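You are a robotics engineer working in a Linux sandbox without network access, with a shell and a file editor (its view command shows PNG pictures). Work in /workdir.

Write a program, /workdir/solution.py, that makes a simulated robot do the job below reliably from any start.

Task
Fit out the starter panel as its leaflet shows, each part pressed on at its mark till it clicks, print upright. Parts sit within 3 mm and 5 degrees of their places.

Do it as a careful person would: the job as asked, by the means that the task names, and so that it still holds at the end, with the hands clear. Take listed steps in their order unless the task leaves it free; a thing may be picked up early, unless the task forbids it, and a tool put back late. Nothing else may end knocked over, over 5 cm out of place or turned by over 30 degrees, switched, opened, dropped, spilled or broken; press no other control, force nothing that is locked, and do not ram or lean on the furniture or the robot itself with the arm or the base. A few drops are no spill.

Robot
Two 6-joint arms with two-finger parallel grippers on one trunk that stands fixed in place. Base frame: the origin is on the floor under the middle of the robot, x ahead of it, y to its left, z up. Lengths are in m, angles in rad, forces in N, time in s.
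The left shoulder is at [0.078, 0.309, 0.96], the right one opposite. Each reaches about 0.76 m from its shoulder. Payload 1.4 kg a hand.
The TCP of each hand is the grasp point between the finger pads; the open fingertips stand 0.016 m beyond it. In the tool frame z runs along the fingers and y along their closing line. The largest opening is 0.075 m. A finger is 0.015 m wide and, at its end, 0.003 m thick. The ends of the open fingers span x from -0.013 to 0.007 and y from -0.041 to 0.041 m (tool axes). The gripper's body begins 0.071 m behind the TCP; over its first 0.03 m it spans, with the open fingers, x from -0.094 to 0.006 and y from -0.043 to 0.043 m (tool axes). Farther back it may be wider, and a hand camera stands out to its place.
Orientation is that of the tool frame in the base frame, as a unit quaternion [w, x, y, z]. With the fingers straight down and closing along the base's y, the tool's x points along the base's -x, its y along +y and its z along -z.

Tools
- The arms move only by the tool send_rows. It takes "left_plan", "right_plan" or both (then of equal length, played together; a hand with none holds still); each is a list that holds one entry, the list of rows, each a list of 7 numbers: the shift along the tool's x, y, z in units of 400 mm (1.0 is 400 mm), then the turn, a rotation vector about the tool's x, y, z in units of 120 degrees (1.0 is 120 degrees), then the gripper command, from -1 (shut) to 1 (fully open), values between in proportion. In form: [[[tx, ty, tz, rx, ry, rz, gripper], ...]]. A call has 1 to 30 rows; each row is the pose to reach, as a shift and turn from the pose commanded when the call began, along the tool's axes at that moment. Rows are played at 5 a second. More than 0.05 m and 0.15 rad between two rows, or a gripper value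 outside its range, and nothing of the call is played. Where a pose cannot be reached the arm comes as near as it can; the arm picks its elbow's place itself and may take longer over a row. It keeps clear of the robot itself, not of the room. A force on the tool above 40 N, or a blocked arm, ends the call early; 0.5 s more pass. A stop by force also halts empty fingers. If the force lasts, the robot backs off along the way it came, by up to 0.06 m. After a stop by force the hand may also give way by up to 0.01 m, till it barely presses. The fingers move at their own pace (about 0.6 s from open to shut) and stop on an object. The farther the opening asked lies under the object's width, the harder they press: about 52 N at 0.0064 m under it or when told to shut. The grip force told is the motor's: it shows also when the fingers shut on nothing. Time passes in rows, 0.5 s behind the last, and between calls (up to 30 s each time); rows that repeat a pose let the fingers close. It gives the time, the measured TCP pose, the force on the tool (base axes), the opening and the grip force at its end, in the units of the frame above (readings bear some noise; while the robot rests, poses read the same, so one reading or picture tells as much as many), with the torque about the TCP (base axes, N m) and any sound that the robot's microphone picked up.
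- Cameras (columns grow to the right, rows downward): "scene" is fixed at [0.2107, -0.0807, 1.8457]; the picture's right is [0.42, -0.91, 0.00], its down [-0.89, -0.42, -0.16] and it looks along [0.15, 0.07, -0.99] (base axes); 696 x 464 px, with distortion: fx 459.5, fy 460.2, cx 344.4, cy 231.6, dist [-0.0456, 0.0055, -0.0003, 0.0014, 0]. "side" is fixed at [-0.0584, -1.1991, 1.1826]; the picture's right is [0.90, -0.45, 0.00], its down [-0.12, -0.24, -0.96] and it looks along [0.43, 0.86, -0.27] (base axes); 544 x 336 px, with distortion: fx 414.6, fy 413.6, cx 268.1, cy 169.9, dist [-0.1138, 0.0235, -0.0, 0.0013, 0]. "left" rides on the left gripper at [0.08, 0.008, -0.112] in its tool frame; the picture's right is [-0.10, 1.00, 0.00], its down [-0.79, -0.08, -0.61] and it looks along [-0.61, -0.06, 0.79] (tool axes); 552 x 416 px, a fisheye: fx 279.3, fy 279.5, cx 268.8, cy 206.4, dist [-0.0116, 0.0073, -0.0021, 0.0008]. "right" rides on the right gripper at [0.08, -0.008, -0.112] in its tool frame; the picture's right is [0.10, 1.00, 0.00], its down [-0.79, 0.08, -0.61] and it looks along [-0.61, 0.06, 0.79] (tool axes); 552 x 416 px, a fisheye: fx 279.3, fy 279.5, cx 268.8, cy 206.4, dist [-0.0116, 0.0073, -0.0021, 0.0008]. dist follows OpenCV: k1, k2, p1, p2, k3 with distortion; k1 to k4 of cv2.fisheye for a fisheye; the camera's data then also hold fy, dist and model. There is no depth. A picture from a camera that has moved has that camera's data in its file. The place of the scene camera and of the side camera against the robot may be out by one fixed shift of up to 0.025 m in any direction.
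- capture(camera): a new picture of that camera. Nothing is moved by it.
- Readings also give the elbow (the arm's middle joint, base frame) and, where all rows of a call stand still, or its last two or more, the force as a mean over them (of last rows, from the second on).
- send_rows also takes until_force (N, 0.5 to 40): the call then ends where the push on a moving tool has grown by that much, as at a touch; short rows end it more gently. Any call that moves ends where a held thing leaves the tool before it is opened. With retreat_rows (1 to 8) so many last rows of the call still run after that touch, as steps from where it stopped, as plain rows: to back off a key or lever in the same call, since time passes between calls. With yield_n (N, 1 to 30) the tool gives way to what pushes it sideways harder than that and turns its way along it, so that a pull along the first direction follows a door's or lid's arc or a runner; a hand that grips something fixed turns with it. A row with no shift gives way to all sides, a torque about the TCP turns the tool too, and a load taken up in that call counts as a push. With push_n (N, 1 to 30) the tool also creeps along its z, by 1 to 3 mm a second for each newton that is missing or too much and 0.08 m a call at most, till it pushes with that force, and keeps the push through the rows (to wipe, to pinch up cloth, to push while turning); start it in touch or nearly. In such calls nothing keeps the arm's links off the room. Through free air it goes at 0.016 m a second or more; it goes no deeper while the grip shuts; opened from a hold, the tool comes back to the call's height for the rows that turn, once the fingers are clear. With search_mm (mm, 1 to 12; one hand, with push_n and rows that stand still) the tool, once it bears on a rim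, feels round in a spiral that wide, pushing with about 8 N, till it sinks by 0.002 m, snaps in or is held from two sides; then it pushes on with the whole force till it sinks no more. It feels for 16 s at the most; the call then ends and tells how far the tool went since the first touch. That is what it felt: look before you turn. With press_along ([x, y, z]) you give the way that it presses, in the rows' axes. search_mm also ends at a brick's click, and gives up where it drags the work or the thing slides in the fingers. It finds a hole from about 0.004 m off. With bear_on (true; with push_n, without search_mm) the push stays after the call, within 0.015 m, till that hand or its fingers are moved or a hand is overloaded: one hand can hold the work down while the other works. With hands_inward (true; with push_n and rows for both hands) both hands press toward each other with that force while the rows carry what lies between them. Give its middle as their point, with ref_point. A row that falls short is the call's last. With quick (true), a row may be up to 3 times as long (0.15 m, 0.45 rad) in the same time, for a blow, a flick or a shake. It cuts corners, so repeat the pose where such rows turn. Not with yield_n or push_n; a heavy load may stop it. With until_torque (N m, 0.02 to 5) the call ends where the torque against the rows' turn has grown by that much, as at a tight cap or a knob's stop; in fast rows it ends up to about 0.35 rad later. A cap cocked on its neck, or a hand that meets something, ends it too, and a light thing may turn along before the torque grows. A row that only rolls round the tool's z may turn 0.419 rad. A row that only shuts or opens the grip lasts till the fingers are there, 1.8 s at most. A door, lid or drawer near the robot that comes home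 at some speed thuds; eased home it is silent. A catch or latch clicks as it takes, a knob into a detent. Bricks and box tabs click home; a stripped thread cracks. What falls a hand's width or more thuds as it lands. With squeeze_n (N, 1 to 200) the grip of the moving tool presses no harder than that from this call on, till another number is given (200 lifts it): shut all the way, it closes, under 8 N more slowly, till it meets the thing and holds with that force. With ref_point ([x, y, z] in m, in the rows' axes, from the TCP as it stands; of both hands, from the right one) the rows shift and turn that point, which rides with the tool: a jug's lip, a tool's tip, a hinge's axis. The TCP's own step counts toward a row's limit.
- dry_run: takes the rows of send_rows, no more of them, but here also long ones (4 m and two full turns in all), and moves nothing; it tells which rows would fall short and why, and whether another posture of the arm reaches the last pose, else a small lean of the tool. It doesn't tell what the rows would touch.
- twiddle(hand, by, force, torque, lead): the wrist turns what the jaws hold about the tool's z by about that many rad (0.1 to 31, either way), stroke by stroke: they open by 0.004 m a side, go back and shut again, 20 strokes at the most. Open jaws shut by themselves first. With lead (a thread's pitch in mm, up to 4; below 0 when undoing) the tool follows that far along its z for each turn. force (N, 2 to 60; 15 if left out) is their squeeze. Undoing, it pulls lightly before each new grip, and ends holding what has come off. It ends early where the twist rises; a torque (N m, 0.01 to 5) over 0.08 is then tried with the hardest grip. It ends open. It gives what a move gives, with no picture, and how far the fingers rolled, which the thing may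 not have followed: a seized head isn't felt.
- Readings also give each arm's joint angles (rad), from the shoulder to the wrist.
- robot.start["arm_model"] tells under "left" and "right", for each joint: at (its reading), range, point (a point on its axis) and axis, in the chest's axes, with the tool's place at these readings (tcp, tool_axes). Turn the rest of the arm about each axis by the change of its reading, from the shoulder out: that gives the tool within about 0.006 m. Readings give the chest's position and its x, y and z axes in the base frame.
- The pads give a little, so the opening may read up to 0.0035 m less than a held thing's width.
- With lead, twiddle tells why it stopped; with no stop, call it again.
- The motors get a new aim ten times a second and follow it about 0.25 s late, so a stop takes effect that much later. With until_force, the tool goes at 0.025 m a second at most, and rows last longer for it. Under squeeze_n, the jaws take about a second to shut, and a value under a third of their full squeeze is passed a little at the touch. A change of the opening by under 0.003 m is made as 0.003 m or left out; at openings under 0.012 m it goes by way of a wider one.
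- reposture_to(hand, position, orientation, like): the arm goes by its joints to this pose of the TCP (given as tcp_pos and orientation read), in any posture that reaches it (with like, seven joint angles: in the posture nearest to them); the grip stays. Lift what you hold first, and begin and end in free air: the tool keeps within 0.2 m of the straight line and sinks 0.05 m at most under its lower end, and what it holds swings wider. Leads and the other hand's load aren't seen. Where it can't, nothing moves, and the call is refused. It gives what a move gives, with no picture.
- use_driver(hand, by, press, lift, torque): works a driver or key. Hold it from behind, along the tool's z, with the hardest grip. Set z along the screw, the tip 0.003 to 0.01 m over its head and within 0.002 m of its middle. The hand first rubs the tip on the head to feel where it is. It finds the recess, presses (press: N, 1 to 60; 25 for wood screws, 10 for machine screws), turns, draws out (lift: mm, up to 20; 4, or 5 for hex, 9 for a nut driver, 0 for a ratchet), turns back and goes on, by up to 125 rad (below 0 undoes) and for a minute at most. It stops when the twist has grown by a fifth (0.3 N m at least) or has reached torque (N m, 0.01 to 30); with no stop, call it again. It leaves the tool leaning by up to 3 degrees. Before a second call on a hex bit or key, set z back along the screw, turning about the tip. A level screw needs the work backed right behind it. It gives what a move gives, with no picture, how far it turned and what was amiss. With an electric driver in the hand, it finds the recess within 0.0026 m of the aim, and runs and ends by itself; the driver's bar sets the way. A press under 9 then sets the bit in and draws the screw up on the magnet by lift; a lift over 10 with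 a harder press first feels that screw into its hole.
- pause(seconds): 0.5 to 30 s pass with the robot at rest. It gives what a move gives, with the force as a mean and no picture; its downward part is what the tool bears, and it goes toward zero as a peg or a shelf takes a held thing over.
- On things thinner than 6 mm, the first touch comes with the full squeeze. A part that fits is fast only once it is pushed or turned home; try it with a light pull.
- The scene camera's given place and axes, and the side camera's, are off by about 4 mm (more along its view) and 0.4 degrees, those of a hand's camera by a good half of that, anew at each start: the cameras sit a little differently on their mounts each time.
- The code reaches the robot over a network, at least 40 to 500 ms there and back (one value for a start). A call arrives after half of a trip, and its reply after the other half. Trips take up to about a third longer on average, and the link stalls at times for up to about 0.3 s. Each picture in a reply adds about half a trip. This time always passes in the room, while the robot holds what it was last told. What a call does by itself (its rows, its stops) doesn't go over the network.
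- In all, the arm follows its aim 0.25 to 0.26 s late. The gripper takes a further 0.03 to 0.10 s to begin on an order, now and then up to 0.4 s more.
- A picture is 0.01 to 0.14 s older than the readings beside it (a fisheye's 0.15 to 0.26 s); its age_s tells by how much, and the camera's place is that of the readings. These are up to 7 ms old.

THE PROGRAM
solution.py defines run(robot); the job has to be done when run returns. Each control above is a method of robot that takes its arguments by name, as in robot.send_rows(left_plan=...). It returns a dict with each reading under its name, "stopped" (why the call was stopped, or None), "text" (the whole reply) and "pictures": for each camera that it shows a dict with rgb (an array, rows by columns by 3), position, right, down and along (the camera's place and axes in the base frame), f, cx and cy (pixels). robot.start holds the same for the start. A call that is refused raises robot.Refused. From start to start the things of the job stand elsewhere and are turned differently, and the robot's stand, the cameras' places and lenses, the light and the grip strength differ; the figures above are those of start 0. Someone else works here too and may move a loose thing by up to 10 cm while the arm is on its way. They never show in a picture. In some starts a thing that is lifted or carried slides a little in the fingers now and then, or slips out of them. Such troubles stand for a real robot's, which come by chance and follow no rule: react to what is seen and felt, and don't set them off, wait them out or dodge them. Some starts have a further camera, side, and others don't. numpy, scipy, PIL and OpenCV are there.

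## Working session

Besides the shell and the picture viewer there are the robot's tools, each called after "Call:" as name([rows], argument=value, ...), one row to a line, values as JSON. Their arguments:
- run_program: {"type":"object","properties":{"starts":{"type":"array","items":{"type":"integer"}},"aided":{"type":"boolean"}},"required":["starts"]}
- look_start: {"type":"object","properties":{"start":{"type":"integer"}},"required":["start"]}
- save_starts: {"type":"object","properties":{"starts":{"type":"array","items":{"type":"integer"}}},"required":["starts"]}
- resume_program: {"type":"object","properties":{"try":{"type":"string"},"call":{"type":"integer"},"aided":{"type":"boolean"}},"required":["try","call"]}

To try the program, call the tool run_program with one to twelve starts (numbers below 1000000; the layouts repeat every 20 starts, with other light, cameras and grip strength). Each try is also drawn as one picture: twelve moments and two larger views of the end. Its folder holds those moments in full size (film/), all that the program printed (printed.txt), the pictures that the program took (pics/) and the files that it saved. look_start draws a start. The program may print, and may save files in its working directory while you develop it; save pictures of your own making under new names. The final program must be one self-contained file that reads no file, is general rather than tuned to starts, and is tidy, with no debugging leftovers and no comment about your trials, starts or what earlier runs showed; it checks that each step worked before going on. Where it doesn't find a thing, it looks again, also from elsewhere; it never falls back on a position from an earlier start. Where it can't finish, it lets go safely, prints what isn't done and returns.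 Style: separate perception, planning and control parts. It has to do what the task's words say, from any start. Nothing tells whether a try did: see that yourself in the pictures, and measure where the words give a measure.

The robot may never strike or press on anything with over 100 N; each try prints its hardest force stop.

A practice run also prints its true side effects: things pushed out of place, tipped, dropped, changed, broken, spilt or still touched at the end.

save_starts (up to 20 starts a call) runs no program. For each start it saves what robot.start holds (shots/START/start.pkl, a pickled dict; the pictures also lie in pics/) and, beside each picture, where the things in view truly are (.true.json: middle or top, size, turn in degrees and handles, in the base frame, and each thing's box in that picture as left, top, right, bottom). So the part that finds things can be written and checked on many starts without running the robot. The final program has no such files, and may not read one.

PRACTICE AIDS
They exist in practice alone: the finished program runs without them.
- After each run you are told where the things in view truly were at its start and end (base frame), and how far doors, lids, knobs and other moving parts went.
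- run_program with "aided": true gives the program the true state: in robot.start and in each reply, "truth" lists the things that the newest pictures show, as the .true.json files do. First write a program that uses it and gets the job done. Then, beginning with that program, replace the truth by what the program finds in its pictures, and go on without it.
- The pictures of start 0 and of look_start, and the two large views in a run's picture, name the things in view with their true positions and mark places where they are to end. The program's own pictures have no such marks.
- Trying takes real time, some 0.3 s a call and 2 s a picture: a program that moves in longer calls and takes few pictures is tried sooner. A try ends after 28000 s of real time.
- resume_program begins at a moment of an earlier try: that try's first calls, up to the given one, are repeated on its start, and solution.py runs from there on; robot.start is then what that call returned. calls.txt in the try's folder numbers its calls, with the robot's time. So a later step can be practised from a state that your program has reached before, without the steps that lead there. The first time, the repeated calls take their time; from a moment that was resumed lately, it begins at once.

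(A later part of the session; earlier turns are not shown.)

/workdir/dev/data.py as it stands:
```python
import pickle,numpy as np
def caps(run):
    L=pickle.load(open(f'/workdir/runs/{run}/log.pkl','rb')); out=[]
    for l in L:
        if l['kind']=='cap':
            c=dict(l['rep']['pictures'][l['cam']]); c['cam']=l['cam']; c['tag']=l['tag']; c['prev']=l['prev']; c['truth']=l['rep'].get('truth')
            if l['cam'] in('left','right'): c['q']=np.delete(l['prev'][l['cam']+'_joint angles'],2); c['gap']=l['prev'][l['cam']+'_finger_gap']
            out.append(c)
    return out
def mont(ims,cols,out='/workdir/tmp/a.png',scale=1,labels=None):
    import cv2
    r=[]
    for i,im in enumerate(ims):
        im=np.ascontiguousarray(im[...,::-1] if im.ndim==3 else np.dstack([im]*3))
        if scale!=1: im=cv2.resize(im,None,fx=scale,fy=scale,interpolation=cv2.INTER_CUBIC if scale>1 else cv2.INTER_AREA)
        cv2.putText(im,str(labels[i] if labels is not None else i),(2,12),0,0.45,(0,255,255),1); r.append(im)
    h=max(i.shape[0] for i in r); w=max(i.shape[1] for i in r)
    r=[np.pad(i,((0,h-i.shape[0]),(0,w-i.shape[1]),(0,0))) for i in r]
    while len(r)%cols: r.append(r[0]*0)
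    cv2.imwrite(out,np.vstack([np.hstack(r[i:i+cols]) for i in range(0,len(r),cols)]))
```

```bash
cd /workdir; cat src/h_planning.py src/i_regrasp.py
```

```text
# =============================================================================
# Planning: room for the hand, ways through the air, viewpoints and grasps
# =============================================================================

PAD = np.array([0.5, 0, 10]) * MM
PAD_POINTS = np.array([(x, 0, z) for z in (15, 12, 9, 6, 3, 0) for x in np.linspace(max(z - 19, -10), 5, 4)]) * MM
HAND_MARGINS = HAND_RADII + 0.04 * np.maximum(np.linalg.norm(HAND_CENTRES - PAD, axis=1) - 0.01, 0)
BEAM_MARGINS = HAND_RADII + np.where(HAND_CENTRES[:, 0] > 0.02, 5 * MM, 15 * MM)
HAND_CAMERA = np.array([0.08, 0, -0.112])
LINE_OF_SIGHT = unit(PAD - HAND_CAMERA)


def carry(T, points):
    """Points of a frame as the world sees them, for a batch of that frame's poses."""
    return points @ np.swapaxes(T[..., :3, :3], -1, -2) + T[..., None, :3, 3]


def hand_centres(tools, gaps):
    return carry(tools, HAND_CENTRES + np.multiply.outer(gaps, HAND_SIDES[:, None] * Y / 2))


def finger_edges(tools, gaps):
    """Points along the edges of the fingers' inner faces."""
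    return carry(tools, FINGER_EDGES * (1, 0, 1) + np.multiply.outer(gaps, FINGER_EDGES * Y / 2))


def room(centres, radii, bodies, enough=0.03):
    """For each set of spheres, the least distance to the bodies, counted up to `enough`."""
    least = np.full(centres.shape[:-1], enough)
    points, radii, flat = centres.reshape(-1, 3), np.broadcast_to(radii, least.shape).ravel(), least.reshape(-1)
    bottoms = points[:, 2] - radii - enough
    for body in bodies:
        corners = body.corners
        low, high = corners.min(0), corners.max(0)
        near = np.flatnonzero(bottoms < high[2])
        for k in (0, 1):
            near = near[np.abs(points[near, k] - (low[k] + high[k]) / 2) - radii[near] < enough + (high[k] - low[k]) / 2]
        if len(near):
            flat[near] = np.minimum(flat[near], body.distance(points[near]) - radii[near])
    return least.min(-1)


class Space:
    """What one arm has to keep clear of."""

    def __init__(self, calibration, obstacles):
        self.calibration, self.obstacles = calibration, obstacles

    def spheres(self, q, gaps):
        """The arm's spheres in the world, their radii, and their room from the robot's own body."""
        kinematics = self.calibration.kinematics
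        links, radii = kinematics.link_spheres(q)
        nominal = kinematics.forward(q)
        centres = np.concatenate([hand_centres(nominal, gaps), links], 1)
        own = room(centres, np.r_[BEAM_MARGINS, radii + 5 * MM], [Body(SHOULDER_BEAM, pose())])
        return carry(self.calibration.tool(q) @ np.linalg.inv(nominal), centres), np.r_[HAND_MARGINS, radii], own

    def clearance(self, q, gap, load=None):
        """Room round the arm, and round a load (a body in the tool frame), for a batch of readings."""
        centres, radii, own = self.spheres(q, gap)
        if load is not None:
            points = apply(load.T, load.shape.edge_points[::3])
            centres = np.concatenate([centres, carry(self.calibration.tool(q), points)], 1)
            radii = np.r_[radii, np.zeros(len(points))]
        return np.minimum(own + 0.01, room(centres, radii, self.obstacles + [BOARD, TABLE], 0.04))

    def raised(self, q, height):
        """Readings that have the hand higher and drawn in a little, turned as little as may be."""
        weights = np.array([1, 1, 1, 0.1, 0.1, 0.1])[:, None]
        for _ in range(3):
            jacobian = self.calibration.kinematics.jacobian(q, PAD) * weights
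            stiff = 1e-3 + 3e-4 / np.maximum(np.minimum(q - JOINT_LOW, JOINT_HIGH - q), 0.01) ** 2
            step = np.linalg.solve(jacobian.T @ jacobian + np.diag(stiff), jacobian[2] * height / 3)
            q = np.clip(q + step, JOINT_LOW + 0.05, JOINT_HIGH - 0.05)
        return q

    def route(self, start, goal, gap, load=None):
        """Waypoints of a short way with room to spare, or None."""
        def tips(q):
            return carry(self.calibration.kinematics.forward(q), np.array([PAD, (0.08, 0, -0.11), (-0.09, 0, -0.06)]))

        def shortfall(points):
            q = np.vstack([np.linspace(a, b, int(np.abs(b - a).max() / 0.04) + 2) for a, b in zip(points, points[1:])])
            away = np.linalg.norm(tips(q)[:, None] - tips(ends), axis=-1).max(-1)
            wanted = np.minimum((at_ends - 2 * MM + 0.15 * away).min(1), 0.028)
            clearance = self.clearance(q, gap, load)
            return (wanted - clearance).max(), clearance.min()

        ends = np.array([start, goal])
        at_ends = self.clearance(ends, gap, load)
        ups, downs = ([self.raised(q, height) for height in (0.03, 0.07, 0.12, 0.2)] for q in ends)
        ways = [[]] + [[q] for q in ups + downs] + [[a, b] for a in ups for b in downs]
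        random = np.random.default_rng(0)
        detours = []
        for _ in range(60):
            a, b = ups[random.integers(3)], downs[random.integers(3)]
            middle = self.raised(a + random.random(6) * (b - a) + random.normal(0, 0.3, 6), 0.05)
            detours += [[a, middle, b], [middle]]
        best = (np.inf, None)
        for group in (ways, detours):
            for way in sorted(group, key=lambda way: np.abs(np.diff([start, *way, goal], axis=0)).max(1).sum()):
                lack, least = shortfall([start, *way, goal])
                if lack <= 0:
                    return [*way, goal]
                if lack < best[0] and least > min(at_ends.min(), 0.012) - 4 * MM:
                    best = (lack, [*way, goal])
        return best[1]

    def viewpoints(self, point, distance, gap=FULL_GAP):
        """Readings from which the camera sees a point clear of the fingers, and the lines of sight."""
        sight = unit(np.array([-0.22, 0, 1]))
        T = np.tile(np.eye(4), (len(VIEW_TURNS), 1, 1))
        T[:, :3, :3] = VIEW_TURNS
        T[:, :3, 3] = point - VIEW_TURNS @ (distance * sight + self.calibration.mount[:3, 3])
        q = self.calibration.joints(T)
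        keep = np.flatnonzero(joint_slack(q) > 0.08)
        if len(keep):
            keep = keep[self.clearance(q[keep], gap) > 0.025]
        return q[keep], VIEW_TURNS[keep] @ sight


VIEW_TURNS = np.array([about(Z, heading) @ about(X, 180 - lean) @ about(Z, roll)
                       for lean in (0, 15, 30, 45) for heading in range(0, 360, 30 if lean else 360)
                       for roll in range(0, 360, 30)])


# Joints stick and then slip by at least a certain step, and end that step with some scatter.
LEAST_STEPS = np.array([1.5, 9, 8, 4, 5, 4]) * 0.001
STEP_SCATTER = np.array([1.3, 3, 4, 2.5, 1.7, 1.7]) * 0.001
JOINT_SETS = np.array(list(itertools.product((0, 1), repeat=6)))
SHOULDER = np.eye(6)[1]
PLAIN_WEIGHTS = np.diag([1, 1, 1, 0.04, 0.04, 0.04])


def plan_nudge(jacobian, error):
    """The joint steps that best make up a small error; the fewer joints move, the less it scatters."""
    steps = np.linalg.pinv(jacobian * JOINT_SETS[:, None]) @ error * JOINT_SETS * jacobian.any(0)
    steps = np.sign(steps) * np.clip(np.abs(steps), LEAST_STEPS, 0.05)
    misses = ((error - steps @ jacobian.T) ** 2).sum(1) + 0.6 * JOINT_SETS @ ((STEP_SCATTER * jacobian) ** 2).sum(0)
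    return steps[misses.argmin()]


def sliding_weights(jacobian, height, levers):
    """Weights for a twist that count how far a point ends off sideways when the shoulder has made up its height."""
    weights = np.diag([1.0, 1, height, *levers])
    weights[:2, 2] = -jacobian[:2, 1] / jacobian[2, 1]
    return weights


class Grasps:
    """All the ways to pinch one kind of part: tool poses in its frame, widths, and how poor each hold is."""

    def __init__(self, shape):
        self.shape = shape
        self.lo, self.hi = shape.lo[:shape.solids], shape.hi[:shape.solids]
        volumes = (self.hi - self.lo).prod(1)
        self.balance = volumes @ (self.lo + self.hi) / 2 / volumes.sum()
        found = []
        for axis in range(3):
            first = np.roll(np.eye(3), axis - 1, 0)
            turns = np.array([about(np.eye(3)[axis], angle) @ first @ about(Z, flip)
                              for angle in np.arange(0, 360, 7.5 if axis == 1 else 15) for flip in (0, 180)])
            tried = []
            for index in np.flatnonzero(volumes > 0.22 * volumes.max()):
                unserved = turns
                for inset in (9.5 * MM, 4.5 * MM):
                    served = np.zeros(len(unserved), bool)
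                    for place in self._pad_places(index, axis, inset):
                        if len(unserved) and all(np.abs(place - other).max() > 3 * MM for other in tried):
                            tried.append(place)
                            T, width, cost = self._pinch(axis, place, unserved)
                            keep = np.isfinite(cost)
                            served |= keep
                            found.append((T[keep], width[keep], cost[keep]))
                    unserved = unserved[~served]
        self.T, self.width, self.cost = (np.concatenate(column) for column in zip(*found))

    def _pad_places(self, index, axis, inset):
        """Spots on a box's faces across an axis: in their middle, and as near to each side as a fingertip gets
        when the part lies on that side."""
        low, high = self.lo[index], self.hi[index]
        return map(np.array, itertools.product(*(
            [0] if k == axis else [(low[k] + high[k]) / 2, low[k] + inset, high[k] - inset] for k in range(3))))

    def _pinch(self, axis, place, turns):
        plane = [k for k in range(3) if k != axis]
        T = np.array([pose(R, place - R @ PAD) for R in turns])
        pads = carry(T, PAD_POINTS)[:, :, None, plane]
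        covered = ((pads > self.lo[:, plane]) & (pads < self.hi[:, plane])).all(3)
        upper = np.where(covered, self.hi[:, axis], -1).max(2)
        lower = np.where(covered, self.lo[:, axis], 1).min(2)
        top, bottom = upper.max(1, keepdims=True), lower.min(1, keepdims=True)
        contact = ((upper > top - MM) & (lower < bottom + MM)).mean(1)
        T[:, axis, 3] = (top + bottom)[:, 0] / 2
        width = (top - bottom)[:, 0]
        clear = room(hand_centres(T, width + 16 * MM), HAND_MARGINS, [Body(self.shape, pose())], 8 * MM)
        x, _, z = np.moveaxis(carry(np.linalg.inv(T), self.shape.corners) - HAND_CAMERA, -1, 0)
        unseen = (np.abs(np.arctan2(-x, z) - 0.45) > 0.48).mean(1)
        cost = (1.5 * (1 - contact) + 15 * np.linalg.norm((place - self.balance)[plane]) + np.exp(-clear / (2 * MM))
                + 4 * unseen * (self.shape.radius > 0.08))
        return T, width, np.where((contact > 0.3) & (clear > 0.9 * MM) & (width > 5 * MM) & (width < 60 * MM), cost, np.inf)


@functools.lru_cache(maxsize=None)
def grasps_of(kind):
    return Grasps(kind.shape)


# =============================================================================
# Planning: which hand takes a part how, and where it sets it down to take it anew
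# =============================================================================

HOVER = 0.05
JAW_ROOM = 14 * MM
HARDEST_PRESS = 30.0

# `reach` is the tool's pose in the part's frame before the fingers shut, `grasp` after.
Hold = collections.namedtuple("Hold", "hand reach opening grasp width")
Move = collections.namedtuple("Move", "part hold destination pressing cost")

# Fingers that come in askew turn the part square as they shut: (degrees, change of the tool's pose).
SKEWS = [(0, pose())] + [(abs(angle), shift(PAD) @ pose(about(axis, angle)) @ shift(-PAD))
                         for axis in (X, Z) for angle in (-18, -9, 9, 18)]
ON_A_SIDE = [about(axis, angle) for axis in (Y, X) for angle in (90, -90)]
ATTITUDES = [np.eye(3)] + ON_A_SIDE + [about(X, 180)]


def way_out(tools):
    """Upwards, as nearly as the open fingers can leave a part that way."""
    closing = tools[..., :3, 1]
    return unit(Z - closing * closing[..., 2:])


class Planner:
    """Finds the easiest chain of picks and set-downs that brings one part to a goal."""

    MOVE_COST = 2.0

    def __init__(self, calibrations, obstacles, part, hold=None):
        """`hold` tells how the part is in a hand already."""
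        self.spaces = {hand: Space(calibrations[hand], obstacles) for hand in HANDS}
        self.obstacles, self.part, self.hold, self.grasps = obstacles, part, hold, grasps_of(part.kind)
        self.attitude = max(ATTITUDES, key=lambda attitude: attitude[2] @ part.T[2, :3])

    def strain(self, hand, tools, widths, pressing=False, grace=0.0, degrees=0):
        """How awkward each tool pose is for an arm; infinite where it can't be had."""
        space = self.spaces[hand]
        calibration, openings = space.calibration, self._opening(widths, degrees)
        strain = np.full(len(tools), np.inf)
        index = np.flatnonzero((tools[:, 2, 2] < -0.2) & (np.abs(tools[:, 2, 1]) < 0.7))
        above = tools[index]
        above[:, :3, 3] += HOVER * way_out(above)
        q, q_above = calibration.joints(tools[index]), calibration.joints(above)
        slack = np.minimum(joint_slack(q), joint_slack(q_above) + 0.03)
        if pressing:
            aims = q - HARDEST_PRESS * calibration.jacobian(q, PAD)[:, 2] / JOINT_STIFFNESS
            slack = np.minimum(slack, joint_slack(aims) + 0.08)
        keep = slack > (0.05 if grace else 0.09)
        if keep.any():
            index, q, q_above, slack = index[keep], q[keep], q_above[keep], slack[keep]
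            centres, radii, own = space.spheres(q, openings[index])
            near = own < 0.03
            if near.any():
                own[near] = np.minimum(own[near], space.spheres(q_above[near], openings[index][near])[2])
            ground = room(centres, radii, [BOARD, TABLE], 0.012)
            things = np.minimum(own, room(centres, radii, self.obstacles, 0.018))
            if pressing:
                things = np.minimum(things, room(finger_edges(tools[index], widths[index]), 0.5 * MM, self.obstacles, 0.018))
            cost = (np.exp(-ground / (3 * MM)) + 2.5 * np.exp(-things / (4 * MM)) + 2 * np.exp(-slack / 0.15)
                    + (5 if pressing else 1.5) * (1 + tools[index, 2, 2]) + 3 * (1 + tools[index, 2, :3] @ LINE_OF_SIGHT) ** 2)
            strain[index] = np.where(np.minimum(ground, things - 0.5 * MM) > -grace, cost, np.inf)
        return strain

    def _table(self, hand, poses, columns, pressing=False):
        """Strain of the chosen grasps (a mask) on the part at each pose."""
        table = np.full((len(poses), len(self.grasps.T)), np.inf, np.float32)
        index = np.flatnonzero(np.broadcast_to(columns, len(self.grasps.T)))
        batch = 2500 // (len(index) + 1) + 1
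        for first in range(0, len(poses) if len(index) else 0, batch):
            tools = poses[first:first + batch, None] @ self.grasps.T[index]
            widths = np.tile(self.grasps.width[index], len(tools))
            table[first:first + batch, index] = self.strain(hand, tools.reshape(-1, 4, 4), widths, pressing).reshape(len(tools), -1)
        if pressing:
            table += 80 * np.hypot(*carry(self.grasps.T, PAD[None])[:, 0, :2].T)
        return table

    def picks(self):
        """For each hand and grasp, the cost of taking the part from where it is, and the skew to do it with."""
        picks = {}
        for hand in HANDS:
            costs = []
            for degrees, skew in SKEWS:
                tools, openings = self.part.T @ self.grasps.T @ skew, self._opening(self.grasps.width, degrees)
                cost = self.strain(hand, tools, self.grasps.width, degrees=degrees) + self.grasps.cost + self.MOVE_COST
                index = np.flatnonzero(np.isfinite(cost))
                if degrees and len(index):
                    clear = room(hand_centres(tools[index], openings[index]), HAND_MARGINS, [self.part], 5 * MM)
                    cost[index] += np.where(clear > 1.5 * MM, 1.5 + 0.1 * degrees, np.inf)
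                costs.append(cost)
            picks[hand] = np.min(costs, 0), np.argmin(costs, 0)
        return picks

    @staticmethod
    def _opening(width, degrees):
        return np.minimum(width + JAW_ROOM + 0.4 * MM * degrees, FULL_GAP)

    @property
    def easiest_pick(self):
        return self.MOVE_COST if self.hold else min(costs.min() for costs, _ in self.picks.values())

    def _usable(self, hand):
        """The grasps that a first move may have."""
        return False if self.hold else np.isfinite(self.picks[hand][0])

    def _first_move(self, poses, tables, to_go, pressing):
        """The best move to one of some poses, each with a cost that is still to come."""
        if self.hold:
            widths, grace = np.full(len(poses), self.hold.width), (1.2 if pressing else 4) * MM
            costs = to_go + self.strain(self.hold.hand, poses @ self.hold.grasp, widths, pressing, grace)
            return Move(self.part, self.hold, poses[costs.argmin()], pressing, costs.min() + self.MOVE_COST)
        moves = []
        for hand, (picks, skews) in self.picks.items():
            costs = picks + tables[hand] + to_go[:, None]
            row, column = np.unravel_index(costs.argmin(), costs.shape)
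            grasp, width, (degrees, skew) = self.grasps.T[column], self.grasps.width[column], SKEWS[skews[column]]
            hold = Hold(hand, grasp @ skew, self._opening(width, degrees), grasp, width)
            moves.append(Move(self.part, hold, poses[row], pressing, costs.min()))
        return min(moves, key=lambda move: move.cost)

    def resting_poses(self, attitudes, count=12):
        """Poses on free spots of the board, and how cramped each is."""
        shape = self.part.shape
        spots = np.array([(side * x, y, BOARD_Z) for side in SIDES
                          for x in np.arange(0.135, 0.331, 0.015) for y in np.arange(-0.165, 0.1, 0.015)])
        free = room(spots[:, None] + 0.01 * Z, 0, self.obstacles, 0.1)
        merit = np.minimum(free, 0.08) - 0.1 * remoteness(spots)
        poses = []
        for number in range(count):
            spot = spots[merit.argmax()]
            merit[np.linalg.norm(spots - spot, axis=1) < 0.07] = -1
            for attitude, yaw in itertools.product(attitudes, range(10 * (number % 3), 360, 30)):
                T = pose(about(Z, yaw) @ attitude, spot) @ shift(-shape.middle)
                poses.append(shift((BOARD_Z - apply(T, shape.corners)[:, 2].min()) * Z) @ T)
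        poses = np.array(poses)
        points = carry(poses, shape.edge_points[::3])
        gaps = room(points, 0, self.obstacles)
        keep = (gaps > 8 * MM) & (BOARD.distance(points * (1.01, 1.02, 0) + BOARD_Z * Z).max(1) < 0.1 * MM)
        keep[gaps.argmax()] = True
        return poses[keep], 3 * np.exp(-gaps[keep] / (8 * MM))

    def towards(self, seat):
        """The next move that brings the part towards being pressed on at a seat; its cost is infinite if none does."""
        goals = np.array([seat, seat @ HALF_TURN][:1 + self.part.kind.symmetric])
        ends = {hand: self._table(hand, goals, True, True) for hand in HANDS}
        best = self._first_move(goals, ends, np.zeros(len(goals)), True)
        floor = min(ends[hand].min() for hand in HANDS) + self.easiest_pick
        for stops, attitudes in ((1, ATTITUDES[:1]), (2, [np.eye(3), self.attitude]), (3, ATTITUDES[:5])):
            if np.isinf(floor) or best.cost < floor + stops * (self.MOVE_COST + 2.5):
                break
            poses, cramped = self.resting_poses(attitudes)
            tables = {hand: self._table(hand, poses, self._usable(hand) | np.isfinite(ends[hand]).any(0) | (stops > 1))
                      for hand in HANDS}
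            onward = {hand: ends[hand].min(0) for hand in HANDS}
            for _ in range(stops):
                to_go = cramped + self.MOVE_COST + np.min(
                    [(tables[hand] + (self.grasps.cost + onward[hand])).min(1) for hand in HANDS], 0)
                onward = {hand: np.minimum(onward[hand], (tables[hand] + to_go[:, None]).min(0)) for hand in HANDS}
            best = min(best, self._first_move(poses, tables, to_go, False), key=lambda move: move.cost)
        return best

    def aside(self):
        """The move that sets the part down on a free and handy spot, standing if it can."""
        poses, cramped = self.resting_poses([np.eye(3), self.attitude])
        tables = {hand: self._table(hand, poses, self._usable(hand)) for hand in HANDS}
        return self._first_move(poses, tables, cramped + 10 * remoteness(poses[:, :3, 3]) + 5 * (poses[:, 2, 2] < 0.9), False)


def remoteness(points):
    """How far points are from the places beside the panel where the hands work best."""
    return np.hypot(np.abs(points[:, 0]) - 0.22, points[:, 1] + 0.03)


def plan_step(calibrations, scene, step, spared=()):
    """The next move for a step of the leaflet, or None.  It may be that of another part: one that is in the
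    way, or that this step would shut in.  `spared` are parts that were already moved for such a reason."""
    def planner(part, *without, more=()):
        return Planner(calibrations, scene.obstacles(part, *without) + list(more), part)

    kind, seat = step.kind, step.seat
    ghost = Body(kind.shape, seat)
    others = [part for part in scene.loose if part not in spared]
    for part in nearby(ghost, others, 0.12):
        if part.kind is not kind and planner(part, more=[ghost]).easiest_pick > max(planner(part).easiest_pick + 1, 6):
            move = planner(part).aside()
            if np.isfinite(move.cost):
                return move
    candidates = [part for part in scene.loose if part.kind is kind]
    move = min((planner(part).towards(seat) if part.print_known else planner(part).aside() for part in candidates),
               key=lambda move: move.cost + 10 * (not move.part.print_known))
    if np.isfinite(move.cost):
        return move
    for part in candidates:
        crowd = sorted(nearby(part, others, 0.08), key=lambda other: other.distance(part.middle))
        crowd.sort(key=lambda other: np.isinf(planner(part, other).easiest_pick))
        for other in crowd:
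            move = planner(other).aside()
            if np.isfinite(move.cost):
                return move
    return None
```

```bash
cd /workdir; cat src/g_finding.py; cat tmp/p1.py; cat tmp/ed.py; cat tmp/lg.py
```

```text
# =============================================================================
# Perception: finding the loose parts
# =============================================================================

def tone(rgb):
    """Brightness, warmth and greenness, on a logarithmic scale."""
    return np.log(rgb + np.float32(15)) @ np.float32([[1 / 3, 1, -0.5], [1 / 3, 0, 1], [1 / 3, -1, -0.5]])


def likeness(tones, paints):
    """How well (0 to 1) tones pass for these paints, in light or shade."""
    due = tone(PAINT_RGB[paints]).astype(np.float32)
    error = tones - due
    leeway = 0.11 + 0.25 * np.hypot(due[..., 1], due[..., 2])
    return np.exp(-0.5 * ((error[..., 0] / 0.42) ** 2 + (error[..., 1] ** 2 + 3 * error[..., 2] ** 2) / leeway ** 2))


def colour_cast(view, bodies):
    """What the light and the camera add to a view's tones, judged by the board and the table round it."""
    pixels = np.argwhere(view.usable[::12, ::12])[:, ::-1] * 12
    rays = view.rays(pixels)
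    depth, paints, _ = cast(bodies, view.eye, rays)
    near = BOARD.distance(view.eye + np.minimum(depth, 9)[:, None] * rays) < 0.05
    keep = near & np.isin(paints, [PAINT["wood"], PAINT["table"]])
    if keep.sum() < 10:
        return np.zeros(3, np.float32)
    return np.median(tone(lookup(view.rgb, pixels[keep])) - tone(PAINT_RGB[paints[keep]]), 0).astype(np.float32)


def vantage(view, points):
    """How good a view is of these points: near, and from above."""
    offsets = view.eye - points
    return np.maximum(offsets[..., 2], 0) ** 4 / (offsets ** 2).sum(-1) ** 3


def ground_height(points):
    """The height of the board or the table under points, rounded off at the board's edge."""
    outside = (np.abs(points - BOARD.middle) - BOARD.shape.size / 2)[..., :2].max(-1)
    return np.interp(outside, (-0.01, 0.03), (BOARD_Z, TABLE_Z))


class Sweep:
    """The level edges and the tones that several views agree on, at each point of a block over the ground."""

    CELL, BORDER, DIRECTIONS = 3 * MM, 34, 12

    def __init__(self, views, low, high, taken, height=0.085):
        x, y = (np.arange(a, b, self.CELL) for a, b in zip(low[:2], high[:2]))
        self.ground = np.dstack(np.meshgrid(x, y, [0.0]))
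        self.ground[..., 2] = ground_height(self.ground)
        self.layers = np.zeros((int(height / self.CELL) + 1, len(y), len(x), 6), np.float32)
        for view in views:
            self._add(view)
        self.layers[..., :5] /= self.layers[..., 5:] + 0.3
        self.maps, self.taken = {}, taken

    def _add(self, view):
        left, top, width, height = cv2.boundingRect(((vantage(view, self.ground) > 1.5) & view.sees(self.ground)).astype(np.uint8))
        if min(width, height) < 8:
            return
        window = np.s_[top:top + height, left:left + width]
        tones = tone(view.rgb) - view.cast
        usable = cv2.erode(view.usable, np.ones((5, 5)))
        for index, layer in enumerate(self.layers):
            points = self.ground[window] + index * self.CELL * Z
            pixels = view.project(points).astype(np.float32)
            flat = cv2.remap(tones, cv2.resize(pixels, None, fx=2, fy=2), None, cv2.INTER_LINEAR)
            dx, dy = (cv2.Sobel(flat, -1, k, 1 - k, scale=0.25) for k in (1, 0))
            xx, yy, xy = (cv2.GaussianBlur(cv2.resize(product @ np.float32([1, 1, 2]), (width, height)), (3, 3), 0.55)
                          for product in (dx * dx, dy * dy, dx * dy))
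            energy = xx + yy + 0.02
            values = np.dstack([(yy - xx) / energy, -2 * xy / energy, cv2.resize(flat, (width, height)), np.ones_like(xx)])
            layer[window] += values * (vantage(view, points) * lookup(usable, pixels))[..., None]

    def _map(self, level, feature):
        """How plainly (0 to 255) one level shows an edge in some direction or, for higher numbers, a paint."""
        if (level, feature) not in self.maps:
            layer = self.layers[min(level, len(self.layers) - 1)]
            if feature < self.DIRECTIONS:
                angle = 2 * np.pi * feature / self.DIRECTIONS
                values = np.clip(layer[..., 0] * np.cos(angle) + layer[..., 1] * np.sin(angle), 0, 1)
            else:
                values = likeness(layer[..., 2:5] * (1 + 0.3 / (layer[..., 5:] + 1e-6)), feature - self.DIRECTIONS)
            self.maps[level, feature] = np.pad((255 * values).astype(np.uint8), self.BORDER)
        return self.maps[level, feature]

    def _mean(self, points, features):
        rows, columns = self.ground.shape[:2]
        total = np.zeros((rows, columns), np.uint16)
        cells = (points / self.CELL).round().astype(int) + (self.BORDER, self.BORDER, 0)
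        for (x, y, level), feature in zip(cells.tolist(), features.tolist()):
            total += self._map(level, feature)[y:y + rows, x:x + columns]
        return total * np.float32(1 / 255 / len(points))

    @staticmethod
    def _top_view(body):
        """The edges (points, headings) and the faces (points, paints) that a body shows from above."""
        shape, R = body.shape, body.T[:3, :3]
        up = np.tile(R[2], (len(shape.edge_points), 1))
        tangents = shape.edge_tangents @ R.T
        free = [np.isinf(shape.cast(shape.edge_points + np.array([x, y, 5]) @ R * 0.2 * MM, up, True)[0])
                for x in SIDES for y in SIDES]
        edges = np.flatnonzero(np.all(free, 0) & (np.abs(tangents[:, 2]) < 0.75))
        spots = np.random.default_rng(0).uniform(body.corners.min(0) + 2 * MM, body.corners.max(0) - 2 * MM, (80, 3))
        rays = unit(spots - 10 * Z)
        depth, paints, _ = cast([body], 10 * Z, rays)
        faces = np.flatnonzero((paints >= 0) & (paints != PAINT["unknown"]))[:24]
        edges = edges[::len(edges) // 56 + 1]
        return (apply(body.T, shape.edge_points[edges]), np.arctan2(tangents[edges, 1], tangents[edges, 0]),
                10 * Z + depth[faces, None] * rays[faces], paints[faces])

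    def candidates(self, shape, attitude, count, lift=0.0):
        """The likeliest poses, with their scores, of a shape that rests in this attitude, at any heading."""
        body = Body(shape, pose(attitude, -attitude @ shape.middle))
        body.T[2, 3] += lift - body.corners[:, 2].min()
        edges, headings, faces, paints = self._top_view(body)
        yaws = np.linspace(0, 360, 4 * int(0.8 * np.hypot(*edges.T[:2]).max() / self.CELL + 2), endpoint=False)
        scores = []
        for yaw in yaws:
            R = about(Z, yaw)
            directions = ((headings + np.radians(yaw)) / np.pi * self.DIRECTIONS).round().astype(int) % self.DIRECTIONS
            scores.append(self._mean(edges @ R.T, directions) * np.sqrt(self._mean(faces @ R.T, paints + self.DIRECTIONS)))
        free = room(self.ground[..., None, :] + body.middle, 0, self.taken) > min(shape.size.min() / 2, 0.012) - 2 * MM
        scores, found = np.array(scores) * free, []
        for _ in range(count):
            index, row, column = np.unravel_index(scores.argmax(), scores.shape)
            found.append((scores[index, row, column], pose(about(Z, yaws[index]), self.ground[row, column]) @ body.T))
            alike = np.abs((yaws - yaws[index] + 180) % 360 - 180) < 40
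            scores[alike, max(row - 6, 0):row + 7, max(column - 6, 0):column + 7] = 0
        return found


def best_views(views, body, count):
    merit = [vantage(view, body.middle) * view.sees(body.corners).mean() ** 3 for view in views]
    return [views[index] for index in np.argsort(merit)[::-1][:count] if merit[index] > 0.15 * max(merit)]


def pixels_on(view, body, count):
    """A grid of about so many usable pixels, over the body's place in a view."""
    corners = view.project(body.corners)
    u, v = (np.linspace(a, b, int(count ** 0.5)) for a, b in zip(corners.min(0), corners.max(0)))
    pixels = np.dstack(np.meshgrid(u, v)).reshape(-1, 2)
    return pixels[lookup(view.usable, pixels) > 0]


def paint_match(views, body, others):
    """How well (0 to 1) the views show a body's paints where they are due."""
    scores = [[0.0]]
    for view in views:
        pixels = pixels_on(view, body, 300)
        if len(pixels):
            _, paints, owner = cast([body] + others, view.eye, view.rays(pixels))
            mine = (owner == 0) & (paints != PAINT["unknown"])
            scores.append(likeness(tone(lookup(view.rgb, pixels[mine])) - view.cast, paints[mine]))
    return np.concatenate(scores).mean()


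def facing_evidence(views, part, others):
    """Above zero where the views show the part as posed rather than turned half round."""
    evidence = 0.0
    for view in views:
        pixels = pixels_on(view, part, 9000)
        if len(pixels) < 100:
            continue
        rays = view.rays(pixels)
        posed, turned = (cast([Body(part.kind.printed, T)] + others, view.eye, rays)[1]
                         for T in (part.T, part.T @ HALF_TURN))
        differ = (posed != turned) & (np.minimum(posed, turned) >= 0)
        area = len(np.unique(pixels[differ].round(), axis=0))
        if area < 20:
            continue
        seen = tone(cv2.remap(view.rgb, pixels[None, differ].astype(np.float32), None, cv2.INTER_LINEAR)[0]) - view.cast
        misfits = []
        for paints in (posed[differ], turned[differ]):
            error = seen - tone(PAINT_RGB[paints])
            misfits.append(error[:, 0].var() + (error[:, 1:] ** 2 @ (1, 3)).mean() + 0.01)
        evidence += np.log(misfits[1] / misfits[0]) * min(area / 150, 1)
    return evidence


def orient(views, part, others):
    """Turn a part's pose half round if that is how the views show it."""
    if not part.kind.symmetric:
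        part.facing += facing_evidence(views, part, others)
        if part.facing < 0:
            part.T, part.facing = part.T @ HALF_TURN, -part.facing


def nearby(body, others, reach=0.1):
    return [other for other in others if other is not body and other.distance(body.middle) < body.shape.radius + reach]


def overlap(body, others):
    """How deep a body lies in the others; below zero, how far it is from them."""
    points = apply(body.T, np.vstack([body.shape.edge_points, 0.7 * body.shape.edge_points + 0.3 * body.shape.middle]))
    return -min([other.distance(points).min() for other in nearby(body, others, 0.02)] + [0.02])


def verify(views, part, others, doubt=1.0):
    """Fit a part that is about right to its best views; gives how well (0 to 1) they bear it out."""
    views, others = best_views(views, part, 4), nearby(part, others)
    for scale in (doubt, 0.4):
        fit = Fit(views, [part], others, shift(part.middle), scale * np.array([2 * MM, 2 * MM, 3 * MM, 0.1, 0.1, 0.07]))
        part.T = fit.G @ part.T
        if fit.match < 0.3:
            break
    afloat = max(abs(overlap(part, others)) - 2.5 * MM, 0)
    return fit.match * paint_match(views, part, others) ** 0.5 * np.exp(-afloat / (10 * MM))


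def find_parts(views, kinds, known, low, high, attitudes, lifts=(0.0,), least=0.36):
    """Search a stretch of the table for one part of each listed kind, beside the bodies already known."""
    sweep = Sweep(views, low, high, [body for body in known if body not in (BOARD, TABLE)], 0.085 + max(lifts))
    trials = []
    for kind in dict.fromkeys(kinds):
        count = 2 * kinds.count(kind) + 3
        candidates = [candidate for attitude in attitudes(kind) for lift in lifts
                      for candidate in sweep.candidates(kind.shape, attitude, count, lift)]
        for _, T in sorted(candidates, key=lambda candidate: -candidate[0])[:count + len(candidates) // 12]:
            part = Part(kind, T)
            trials.append((verify(views, part, known), part))
    found = []
    for merit, part in sorted(trials, key=lambda trial: -trial[0]):
        wanted = sum(other.kind is part.kind for other in found) < kinds.count(part.kind)
        if merit > least and wanted and max(overlap(part, found), overlap(part, known) - 2 * MM) < 3 * MM:
            found.append(part)
    for part in found:
        orient(best_views(views, part, 6), part, nearby(part, known + found))
        verify(views, part, known + found, 0.4)
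    return found


def usual_attitudes(kind):
    """Standing, and lying on a side."""
    return [np.eye(3), about(Y, 90), about(Y, -90)][:1 if kind is COVER else 2 if kind.symmetric else 3] + (
        [about(X, 90)] if kind is RELAY else [])


def find_leaflet(views):
    guesses = [Body(LEAFLET, pose(about(X, -30), (x, y, TABLE_Z + 6 * MM)))
               for x in (-0.12, -0.06, 0, 0.06, 0.12) for y in (0.18, 0.23, 0.28)]
    views = sorted(views, key=lambda view: -view.sees(apply(guesses[7].T, LEAFLET.edge_points)).mean())[:8]
    best = (0.5, None)
    for body in guesses:
        for scale in (1, 0.3):
            fit = Fit(views, [body], [TABLE], shift(body.T[:3, 3]), scale * np.array([0.02, 0.015, 0.002, 0.01, 0.005, 0.08]))
            body.T = fit.G @ body.T
        if fit.match > best[0]:
            best = (fit.match, body)
    return best[1]
from sv import *
def lean(T): return np.degrees(np.arctan2(-T[2,0],-T[2,2]))
for n in sys.argv[1:]:
    C,lT,P=pickle.load(open(f'tmp/w_{n}.pkl','rb')); S=Scene(); S.parts=[Part(KIND[k],T) for k,T in P]; S.leaflet=Body(LEAFLET,lT); t0=time.time(); out=[]
    for p in S.parts: p.facing=5
    for step,(kind,seat) in enumerate(STEPS):
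        o=''; sp=[]
        for i in range(7):
            m=plan_step(C,S,step,sp)
            if not m: o+=' FAIL'; part=[p for p in S.loose if p.kind is kind][0]; break
            part=m.part; sp.append(part); k=part.kind
            o+=' '+k.name[:2]+k.name[-1]+('^' if part.T[2,2]>.8 else '_')+'%s%.0f(%d>%d)'%(m.hold.hand[0].upper(),m.cost,lean(part.T@m.hold.grasp),lean(m.destination@m.hold.grasp))+'~'*(not np.allclose(m.hold.reach,m.hold.grasp)); part.T=m.destination
            if m.pressing: break
        part.T=seat; part.seated=True; out.append(o)
    print(n,'%.0fs'%(time.time()-t0),' |'.join(out),flush=True)
def sub(f,a,b,n=1):
    import glob; p=glob.glob('/workdir/src/'+f+'*')[0] if '/' not in f else '/workdir/'+f
    s=open(p).read(); assert s.count(a)>=1 and (n==0 or s.count(a)==n),(f,a,s.count(a)); open(p,'w').write(s.replace(a,b))
def between(f,a,z,b):
    import glob; p=glob.glob('/workdir/src/'+f+'*')[0] if '/' not in f else '/workdir/'+f
    s=open(p).read(); assert s.count(a)==1,(f,a,s.count(a)); i=s.index(a); j=s.index(z,i+1) if z else len(s); open(p,'w').write(s[:i]+b+s[j:])
from sv import *
def readlog(run):
    L=[]
    with open(f'/workdir/runs/{run}/log.pkl','rb') as f:
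        while True:
            try: L.append(pickle.load(f))
            except (EOFError,pickle.UnpicklingError): return L
def view(l):
    p=dict(l['rep']['pictures']); p['rgb']=cv2.imdecode(p['rgb'],1); v=View(p,l['T']); v.block_hand(l['tool'],l['gap']); v.l=l
    v.cast=colour_cast(v,[PANEL,BOARD,TABLE]+parts(l)); return v
def parts(l):
    P=[]
    for k,T,s,f in l['parts']:
        p=Part(KIND[k],T); p.seated=s; p.facing=f; P.append(p)
    return P
def scene(l):
    S=Scene(); S.parts=parts(l); S.leaflet=None if l['leaflet'] is None else Body(LEAFLET,l['leaflet']); return S
def cals(l):
    C={}
    for h,(v,b,m) in l['cal'].items():
        c=Calibration(Kinematics(h),b,m); c.values=v; C[h]=c
    return C
def img(l): return cv2.imdecode(l['rep']['pictures']['rgb'],1)
```

```bash
cd /workdir; cat tmp/k7.py; echo ----; cat tmp/sv.py; echo ----; cat tmp/sb.py; echo ----; cat tmp/tr.py; echo ---; cat tmp/sh.py; ls runs | head -50; df -h /workdir | tail -1
```

```text
from lg import *
R=collections.defaultdict(list)
for r,l,i in pickle.load(open('tmp/rest.pkl','rb')):
    S=scene(l); p=S.parts[i]
    if len(sys.argv)>1 and p.kind.name.split()[-1] not in sys.argv[1:] and p.kind.name.split()[0] not in sys.argv[1:]: continue
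    v=view(l); o=nearby(p,S.backdrop())
    up=max([s*a for a in p.T[:3,:3].T for s in SIDES],key=lambda a:a[2]); p.T=shift(p.middle)@pose(turn(np.cross(up,Z)))@shift(-p.middle)@p.T
    for _ in range(3): f=Fit([v],[p],o,shift(p.middle),np.array([.002]*3+[.002,.002,.03])); p.T=f.G@p.T
    z=p.corners[:,2].min()-(BOARD_Z if abs(p.middle[0])<.37 and -.195<p.middle[1]<.135 else TABLE_Z)
    R[p.kind.name,p.T[2,2]>.9].append((z*1000,f.match,paint_match([v],p,o)))
for k in sorted(R):
    a=np.array(R[k]); g=a[a[:,1]>.55]
    if len(g): print('%-28s'%str(k),len(a),'z',np.percentile(g[:,0],[20,50,80]).round(1),'match',np.percentile(a[:,1],[5,50]).round(2),'paint',np.percentile(g[:,2],[5,50]).round(2))
----
import os; os.environ['OPENBLAS_NUM_THREADS']='1'
import sys,pickle,time; sys.path[:0]=['/workdir/dev','/workdir/tmp']
from libn import *
from data import mont
np.set_printoptions(suppress=True,linewidth=200,precision=2)
NAMES={'wide breaker':WIDE_BREAKER,'narrow breaker':NARROW_BREAKER,'blue timer':TIMER,'relay socket':SOCKET,'end stop':END_STOP,'rail contactor':CONTACTOR,'overload relay':OVERLOAD,'grey terminal':GREY_TERMINAL,'blue terminal':BLUE_TERMINAL,'green terminal':GREEN_TERMINAL,'orange relay':RELAY,'black contact block':CONTACT_BLOCK}
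def load(run):
    L=pickle.load(open(f'/workdir/runs/{run}/log.pkl','rb')); V=[]
    for l in L:
        if l['kind']=='cap' and 'T' in l:
            v=View(l['rep']['pictures'][l['cam']],l['T'] if l['match']>.42 else l['T0']); v.block_hand(l['tool'] if l['match']>.42 else l['T0']@inverse(l['T'])@l['tool'],l['prev'][l['cam']+'_finger_gap']); v.l=l
            if l['match']>.42 or l['tag']!='cal': V.append(v)
    tr=L[0]['rep']['truth']; c=[t for t in tr if t['name']=='rail contactor'][0]['centre']
    W=pose(about(Z,-90),(c[0]+.055,c[1]-.185,.733))
    return V,[(NAMES[t['name']],apply(inverse(W),t['centre']),t) for t in tr],L
def overlay(v,bodies,others=(),crop=None,scale=2):
    o=Outline(v,bodies,others); uv=v.project(o.points)
    if crop is None:
        c=v.project(bodies[0].middle).astype(int); crop=(c[0]-70,c[1]-70,140,140)
    x,y,w,h=crop
    im=cv2.warpAffine(v.rgb.clip(0,255).astype('u1'),np.array([[scale,0,-x*scale],[0,scale,-y*scale]],float),(int(w*scale),int(h*scale)),flags=cv2.INTER_CUBIC)
    for u in (uv-(x,y))*scale: cv2.circle(im,tuple((u*8).round().astype(int)),6,(255,0,255),-1,cv2.LINE_AA,3)
    return im
KIND={s[0].name:s[0] for s in STEPS}
def gt(run):
    B=[]
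    for n,T,m in pickle.load(open('/workdir/tmp/gt.pkl','rb'))[run]:
        b=Body(KIND[n].shape,T); b.kind=KIND[n]; B.append(b)
    return B
RUNS=sorted(r for r in os.listdir('/workdir/runs') if r.startswith('009'))
def loadba(run):
    V,tr,L=load(run); d=pickle.load(open(f'/workdir/tmp/ba_{run}.pkl','rb')); B=[]
    for v,T,C in zip(V,d['V'],d['C']): v.T=T; v.C=C
    for n,T in d['B']:
        b=Body(KIND[n].shape,T); b.kind=KIND[n]; B.append(b)
    return V,B,L
def strip(V,p0,du,dv,n,m,w=lambda v,P:vantage(v,P)):
    P=np.array(p0)*MM+np.arange(n)[None,:,None]*np.array(du)*MM+np.arange(m)[:,None,None]*np.array(dv)*MM; S=0;W=1e-9
    for v in V:
        px=v.project(P).astype('f4'); k=(w(v,P)*lookup(v.usable,px))[...,None]; S=S+k*cv2.remap(v.rgb,px,None,cv2.INTER_CUBIC); W=W+k
    return S/W
def replay(run,show=False):
    V,B,L=loadba(run); o=[]
    for cl in [l for l in L if l['kind']=='calib']:
        h=cl['hand']; c=Calibration(Kinematics(h),shift(.02*Z)@cl['first_base'],cl['first_mount'])
        for v in [v for v in V if v.l['cam']==h]:
            Tb=v.T; q,d=v.l['q'],v.l['drift']; v.T=c.tool(q,d)@c.mount
            f=Fit([v],[PANEL,BOARD],[TABLE],v.T,2*c.doubt(q))
            if f.match>.45: v.T=inverse(f.G)@v.T; c.learn(q,d,v.T,f.information)
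            o.append('%.0f(%.0f)'%(np.linalg.norm(apply(v.T,[0,-.1,.27])-apply(Tb,[0,-.1,.27]))*1000,f.match*100)); v.cast=colour_cast(v,[PANEL,BOARD,TABLE])
    if show: print(*o)
    return V,B,L
----
import sys,re
for f in sys.argv[1:]:
    print(f); last=None; n=0
    for l in open(f):
        m=re.search(r'#\s?(\d+)',l)
        if m: n=m.group(1)
        if l.startswith('STEP'):
            s=l.split()[1]
            if s!=last: print('\n ',s,l.split()[2],end=': '); c=0
            last=s
        if 'SETBACK' in l:
            c+=1
            k=[v for w,v in (("a part near",'stray'),("where it was",'moved'),("didn't click",'noclick'),("didn't stay",'nostay'),("didn't shut",'noshut'),('force passed','FORCE'),('no longer','lost'),('left the tool','left'),('no free way','noway'),('badly','bad'),('blocked','blocked'),('reach','reach'),('','?')) if w in l][0]
            if c<=6: print(k+'@'+n,end=' ')
        if 'SEATED' in l: print('OK@'+n,end='')
    print()
----
from lg import *
np.set_printoptions(precision=1,formatter={'float':lambda x:'%5.1f'%x})
def trace(L,a,b,seat):
    last=None
    for l in L[:b]:
        if 'T' in l: last=l
        if l['n']<a or last is None or last['load'] is None: continue
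        h=last['cam']; c=cals(last)[h]; T=last['parts'][last['load']][1]
        if 'T' in l: print(l['n'],'   seen',(T[:3,3]-seat[:3,3])*1000); continue
        r=l['rep']; q=np.delete(r[h+'_joint angles'],2)
        T=last['tool']@inverse(c.tool(last['q']))@c.tool(q)@inverse(last['tool'])@T
        print(l['n'],'f' if 'follow' in l else 'n' if 'nudge' in l else ' ',' read',(T[:3,3]-seat[:3,3])*1000,'F',np.array(r[h+'_wrist_force']),'dq',((q-last['q'])*1000).round().astype(int),r.get('heard',''),(r['stopped'] or '')[:50])
if __name__=='__main__':
    L=readlog(sys.argv[1])
    for s in sys.argv[2:]:
        a,b,k=map(int,s.split(',')); trace(L,a,b,STEPS[k][1]); print()
---
from lg import *
# usage: run n[,n...] : pictures with overlay of load (or all parts)
def pic(l,ov=True,crop=None,scale=1):
    v=view(l); P=parts(l); B=[P[l['load']]] if l['load'] is not None else P
    if crop is None: crop=(0,0,552,416)
    if ov and B: return overlay(v,B,[PANEL]+[p for p in P if p not in B],crop,scale)
    x,y,w,h=crop; return cv2.resize(img(l)[y:y+h,x:x+w],None,fx=scale,fy=scale,interpolation=cv2.INTER_CUBIC)
if __name__=='__main__':
    ims=[];lab=[]; crop=None; scale=1; cols=3
    for a in sys.argv[1:]:
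        if a=='z': crop=(156,110,240,240); scale=1.6; cols=4; continue
        if 'start' in a: L=readlog(a); continue
        for n in a.split(','):
            ov=not n.endswith('r'); n=int(n.strip('r'))
            while 'T' not in L[n]: n+=1
            ims.append(pic(L[n],ov,crop,scale)); lab.append(n)
    mont(ims,min(cols,len(ims)),labels=lab)
002_start0
003_start4
004_start13
004_start16
004_start4
005_start4
005_start6
005_start8
006_start4
006_start6
006_start8
007_start4
008_start4
009_start20
009_start21
009_start22
009_start23
009_start25
009_start27
009_start30
009_start32
009_start34
009_start37
010_start20
010_start22
010_start37
010_start4
011_start22
011_start4
012_start22
012_start4
/dev/vda        252G  4.7G   77G   6% /
```

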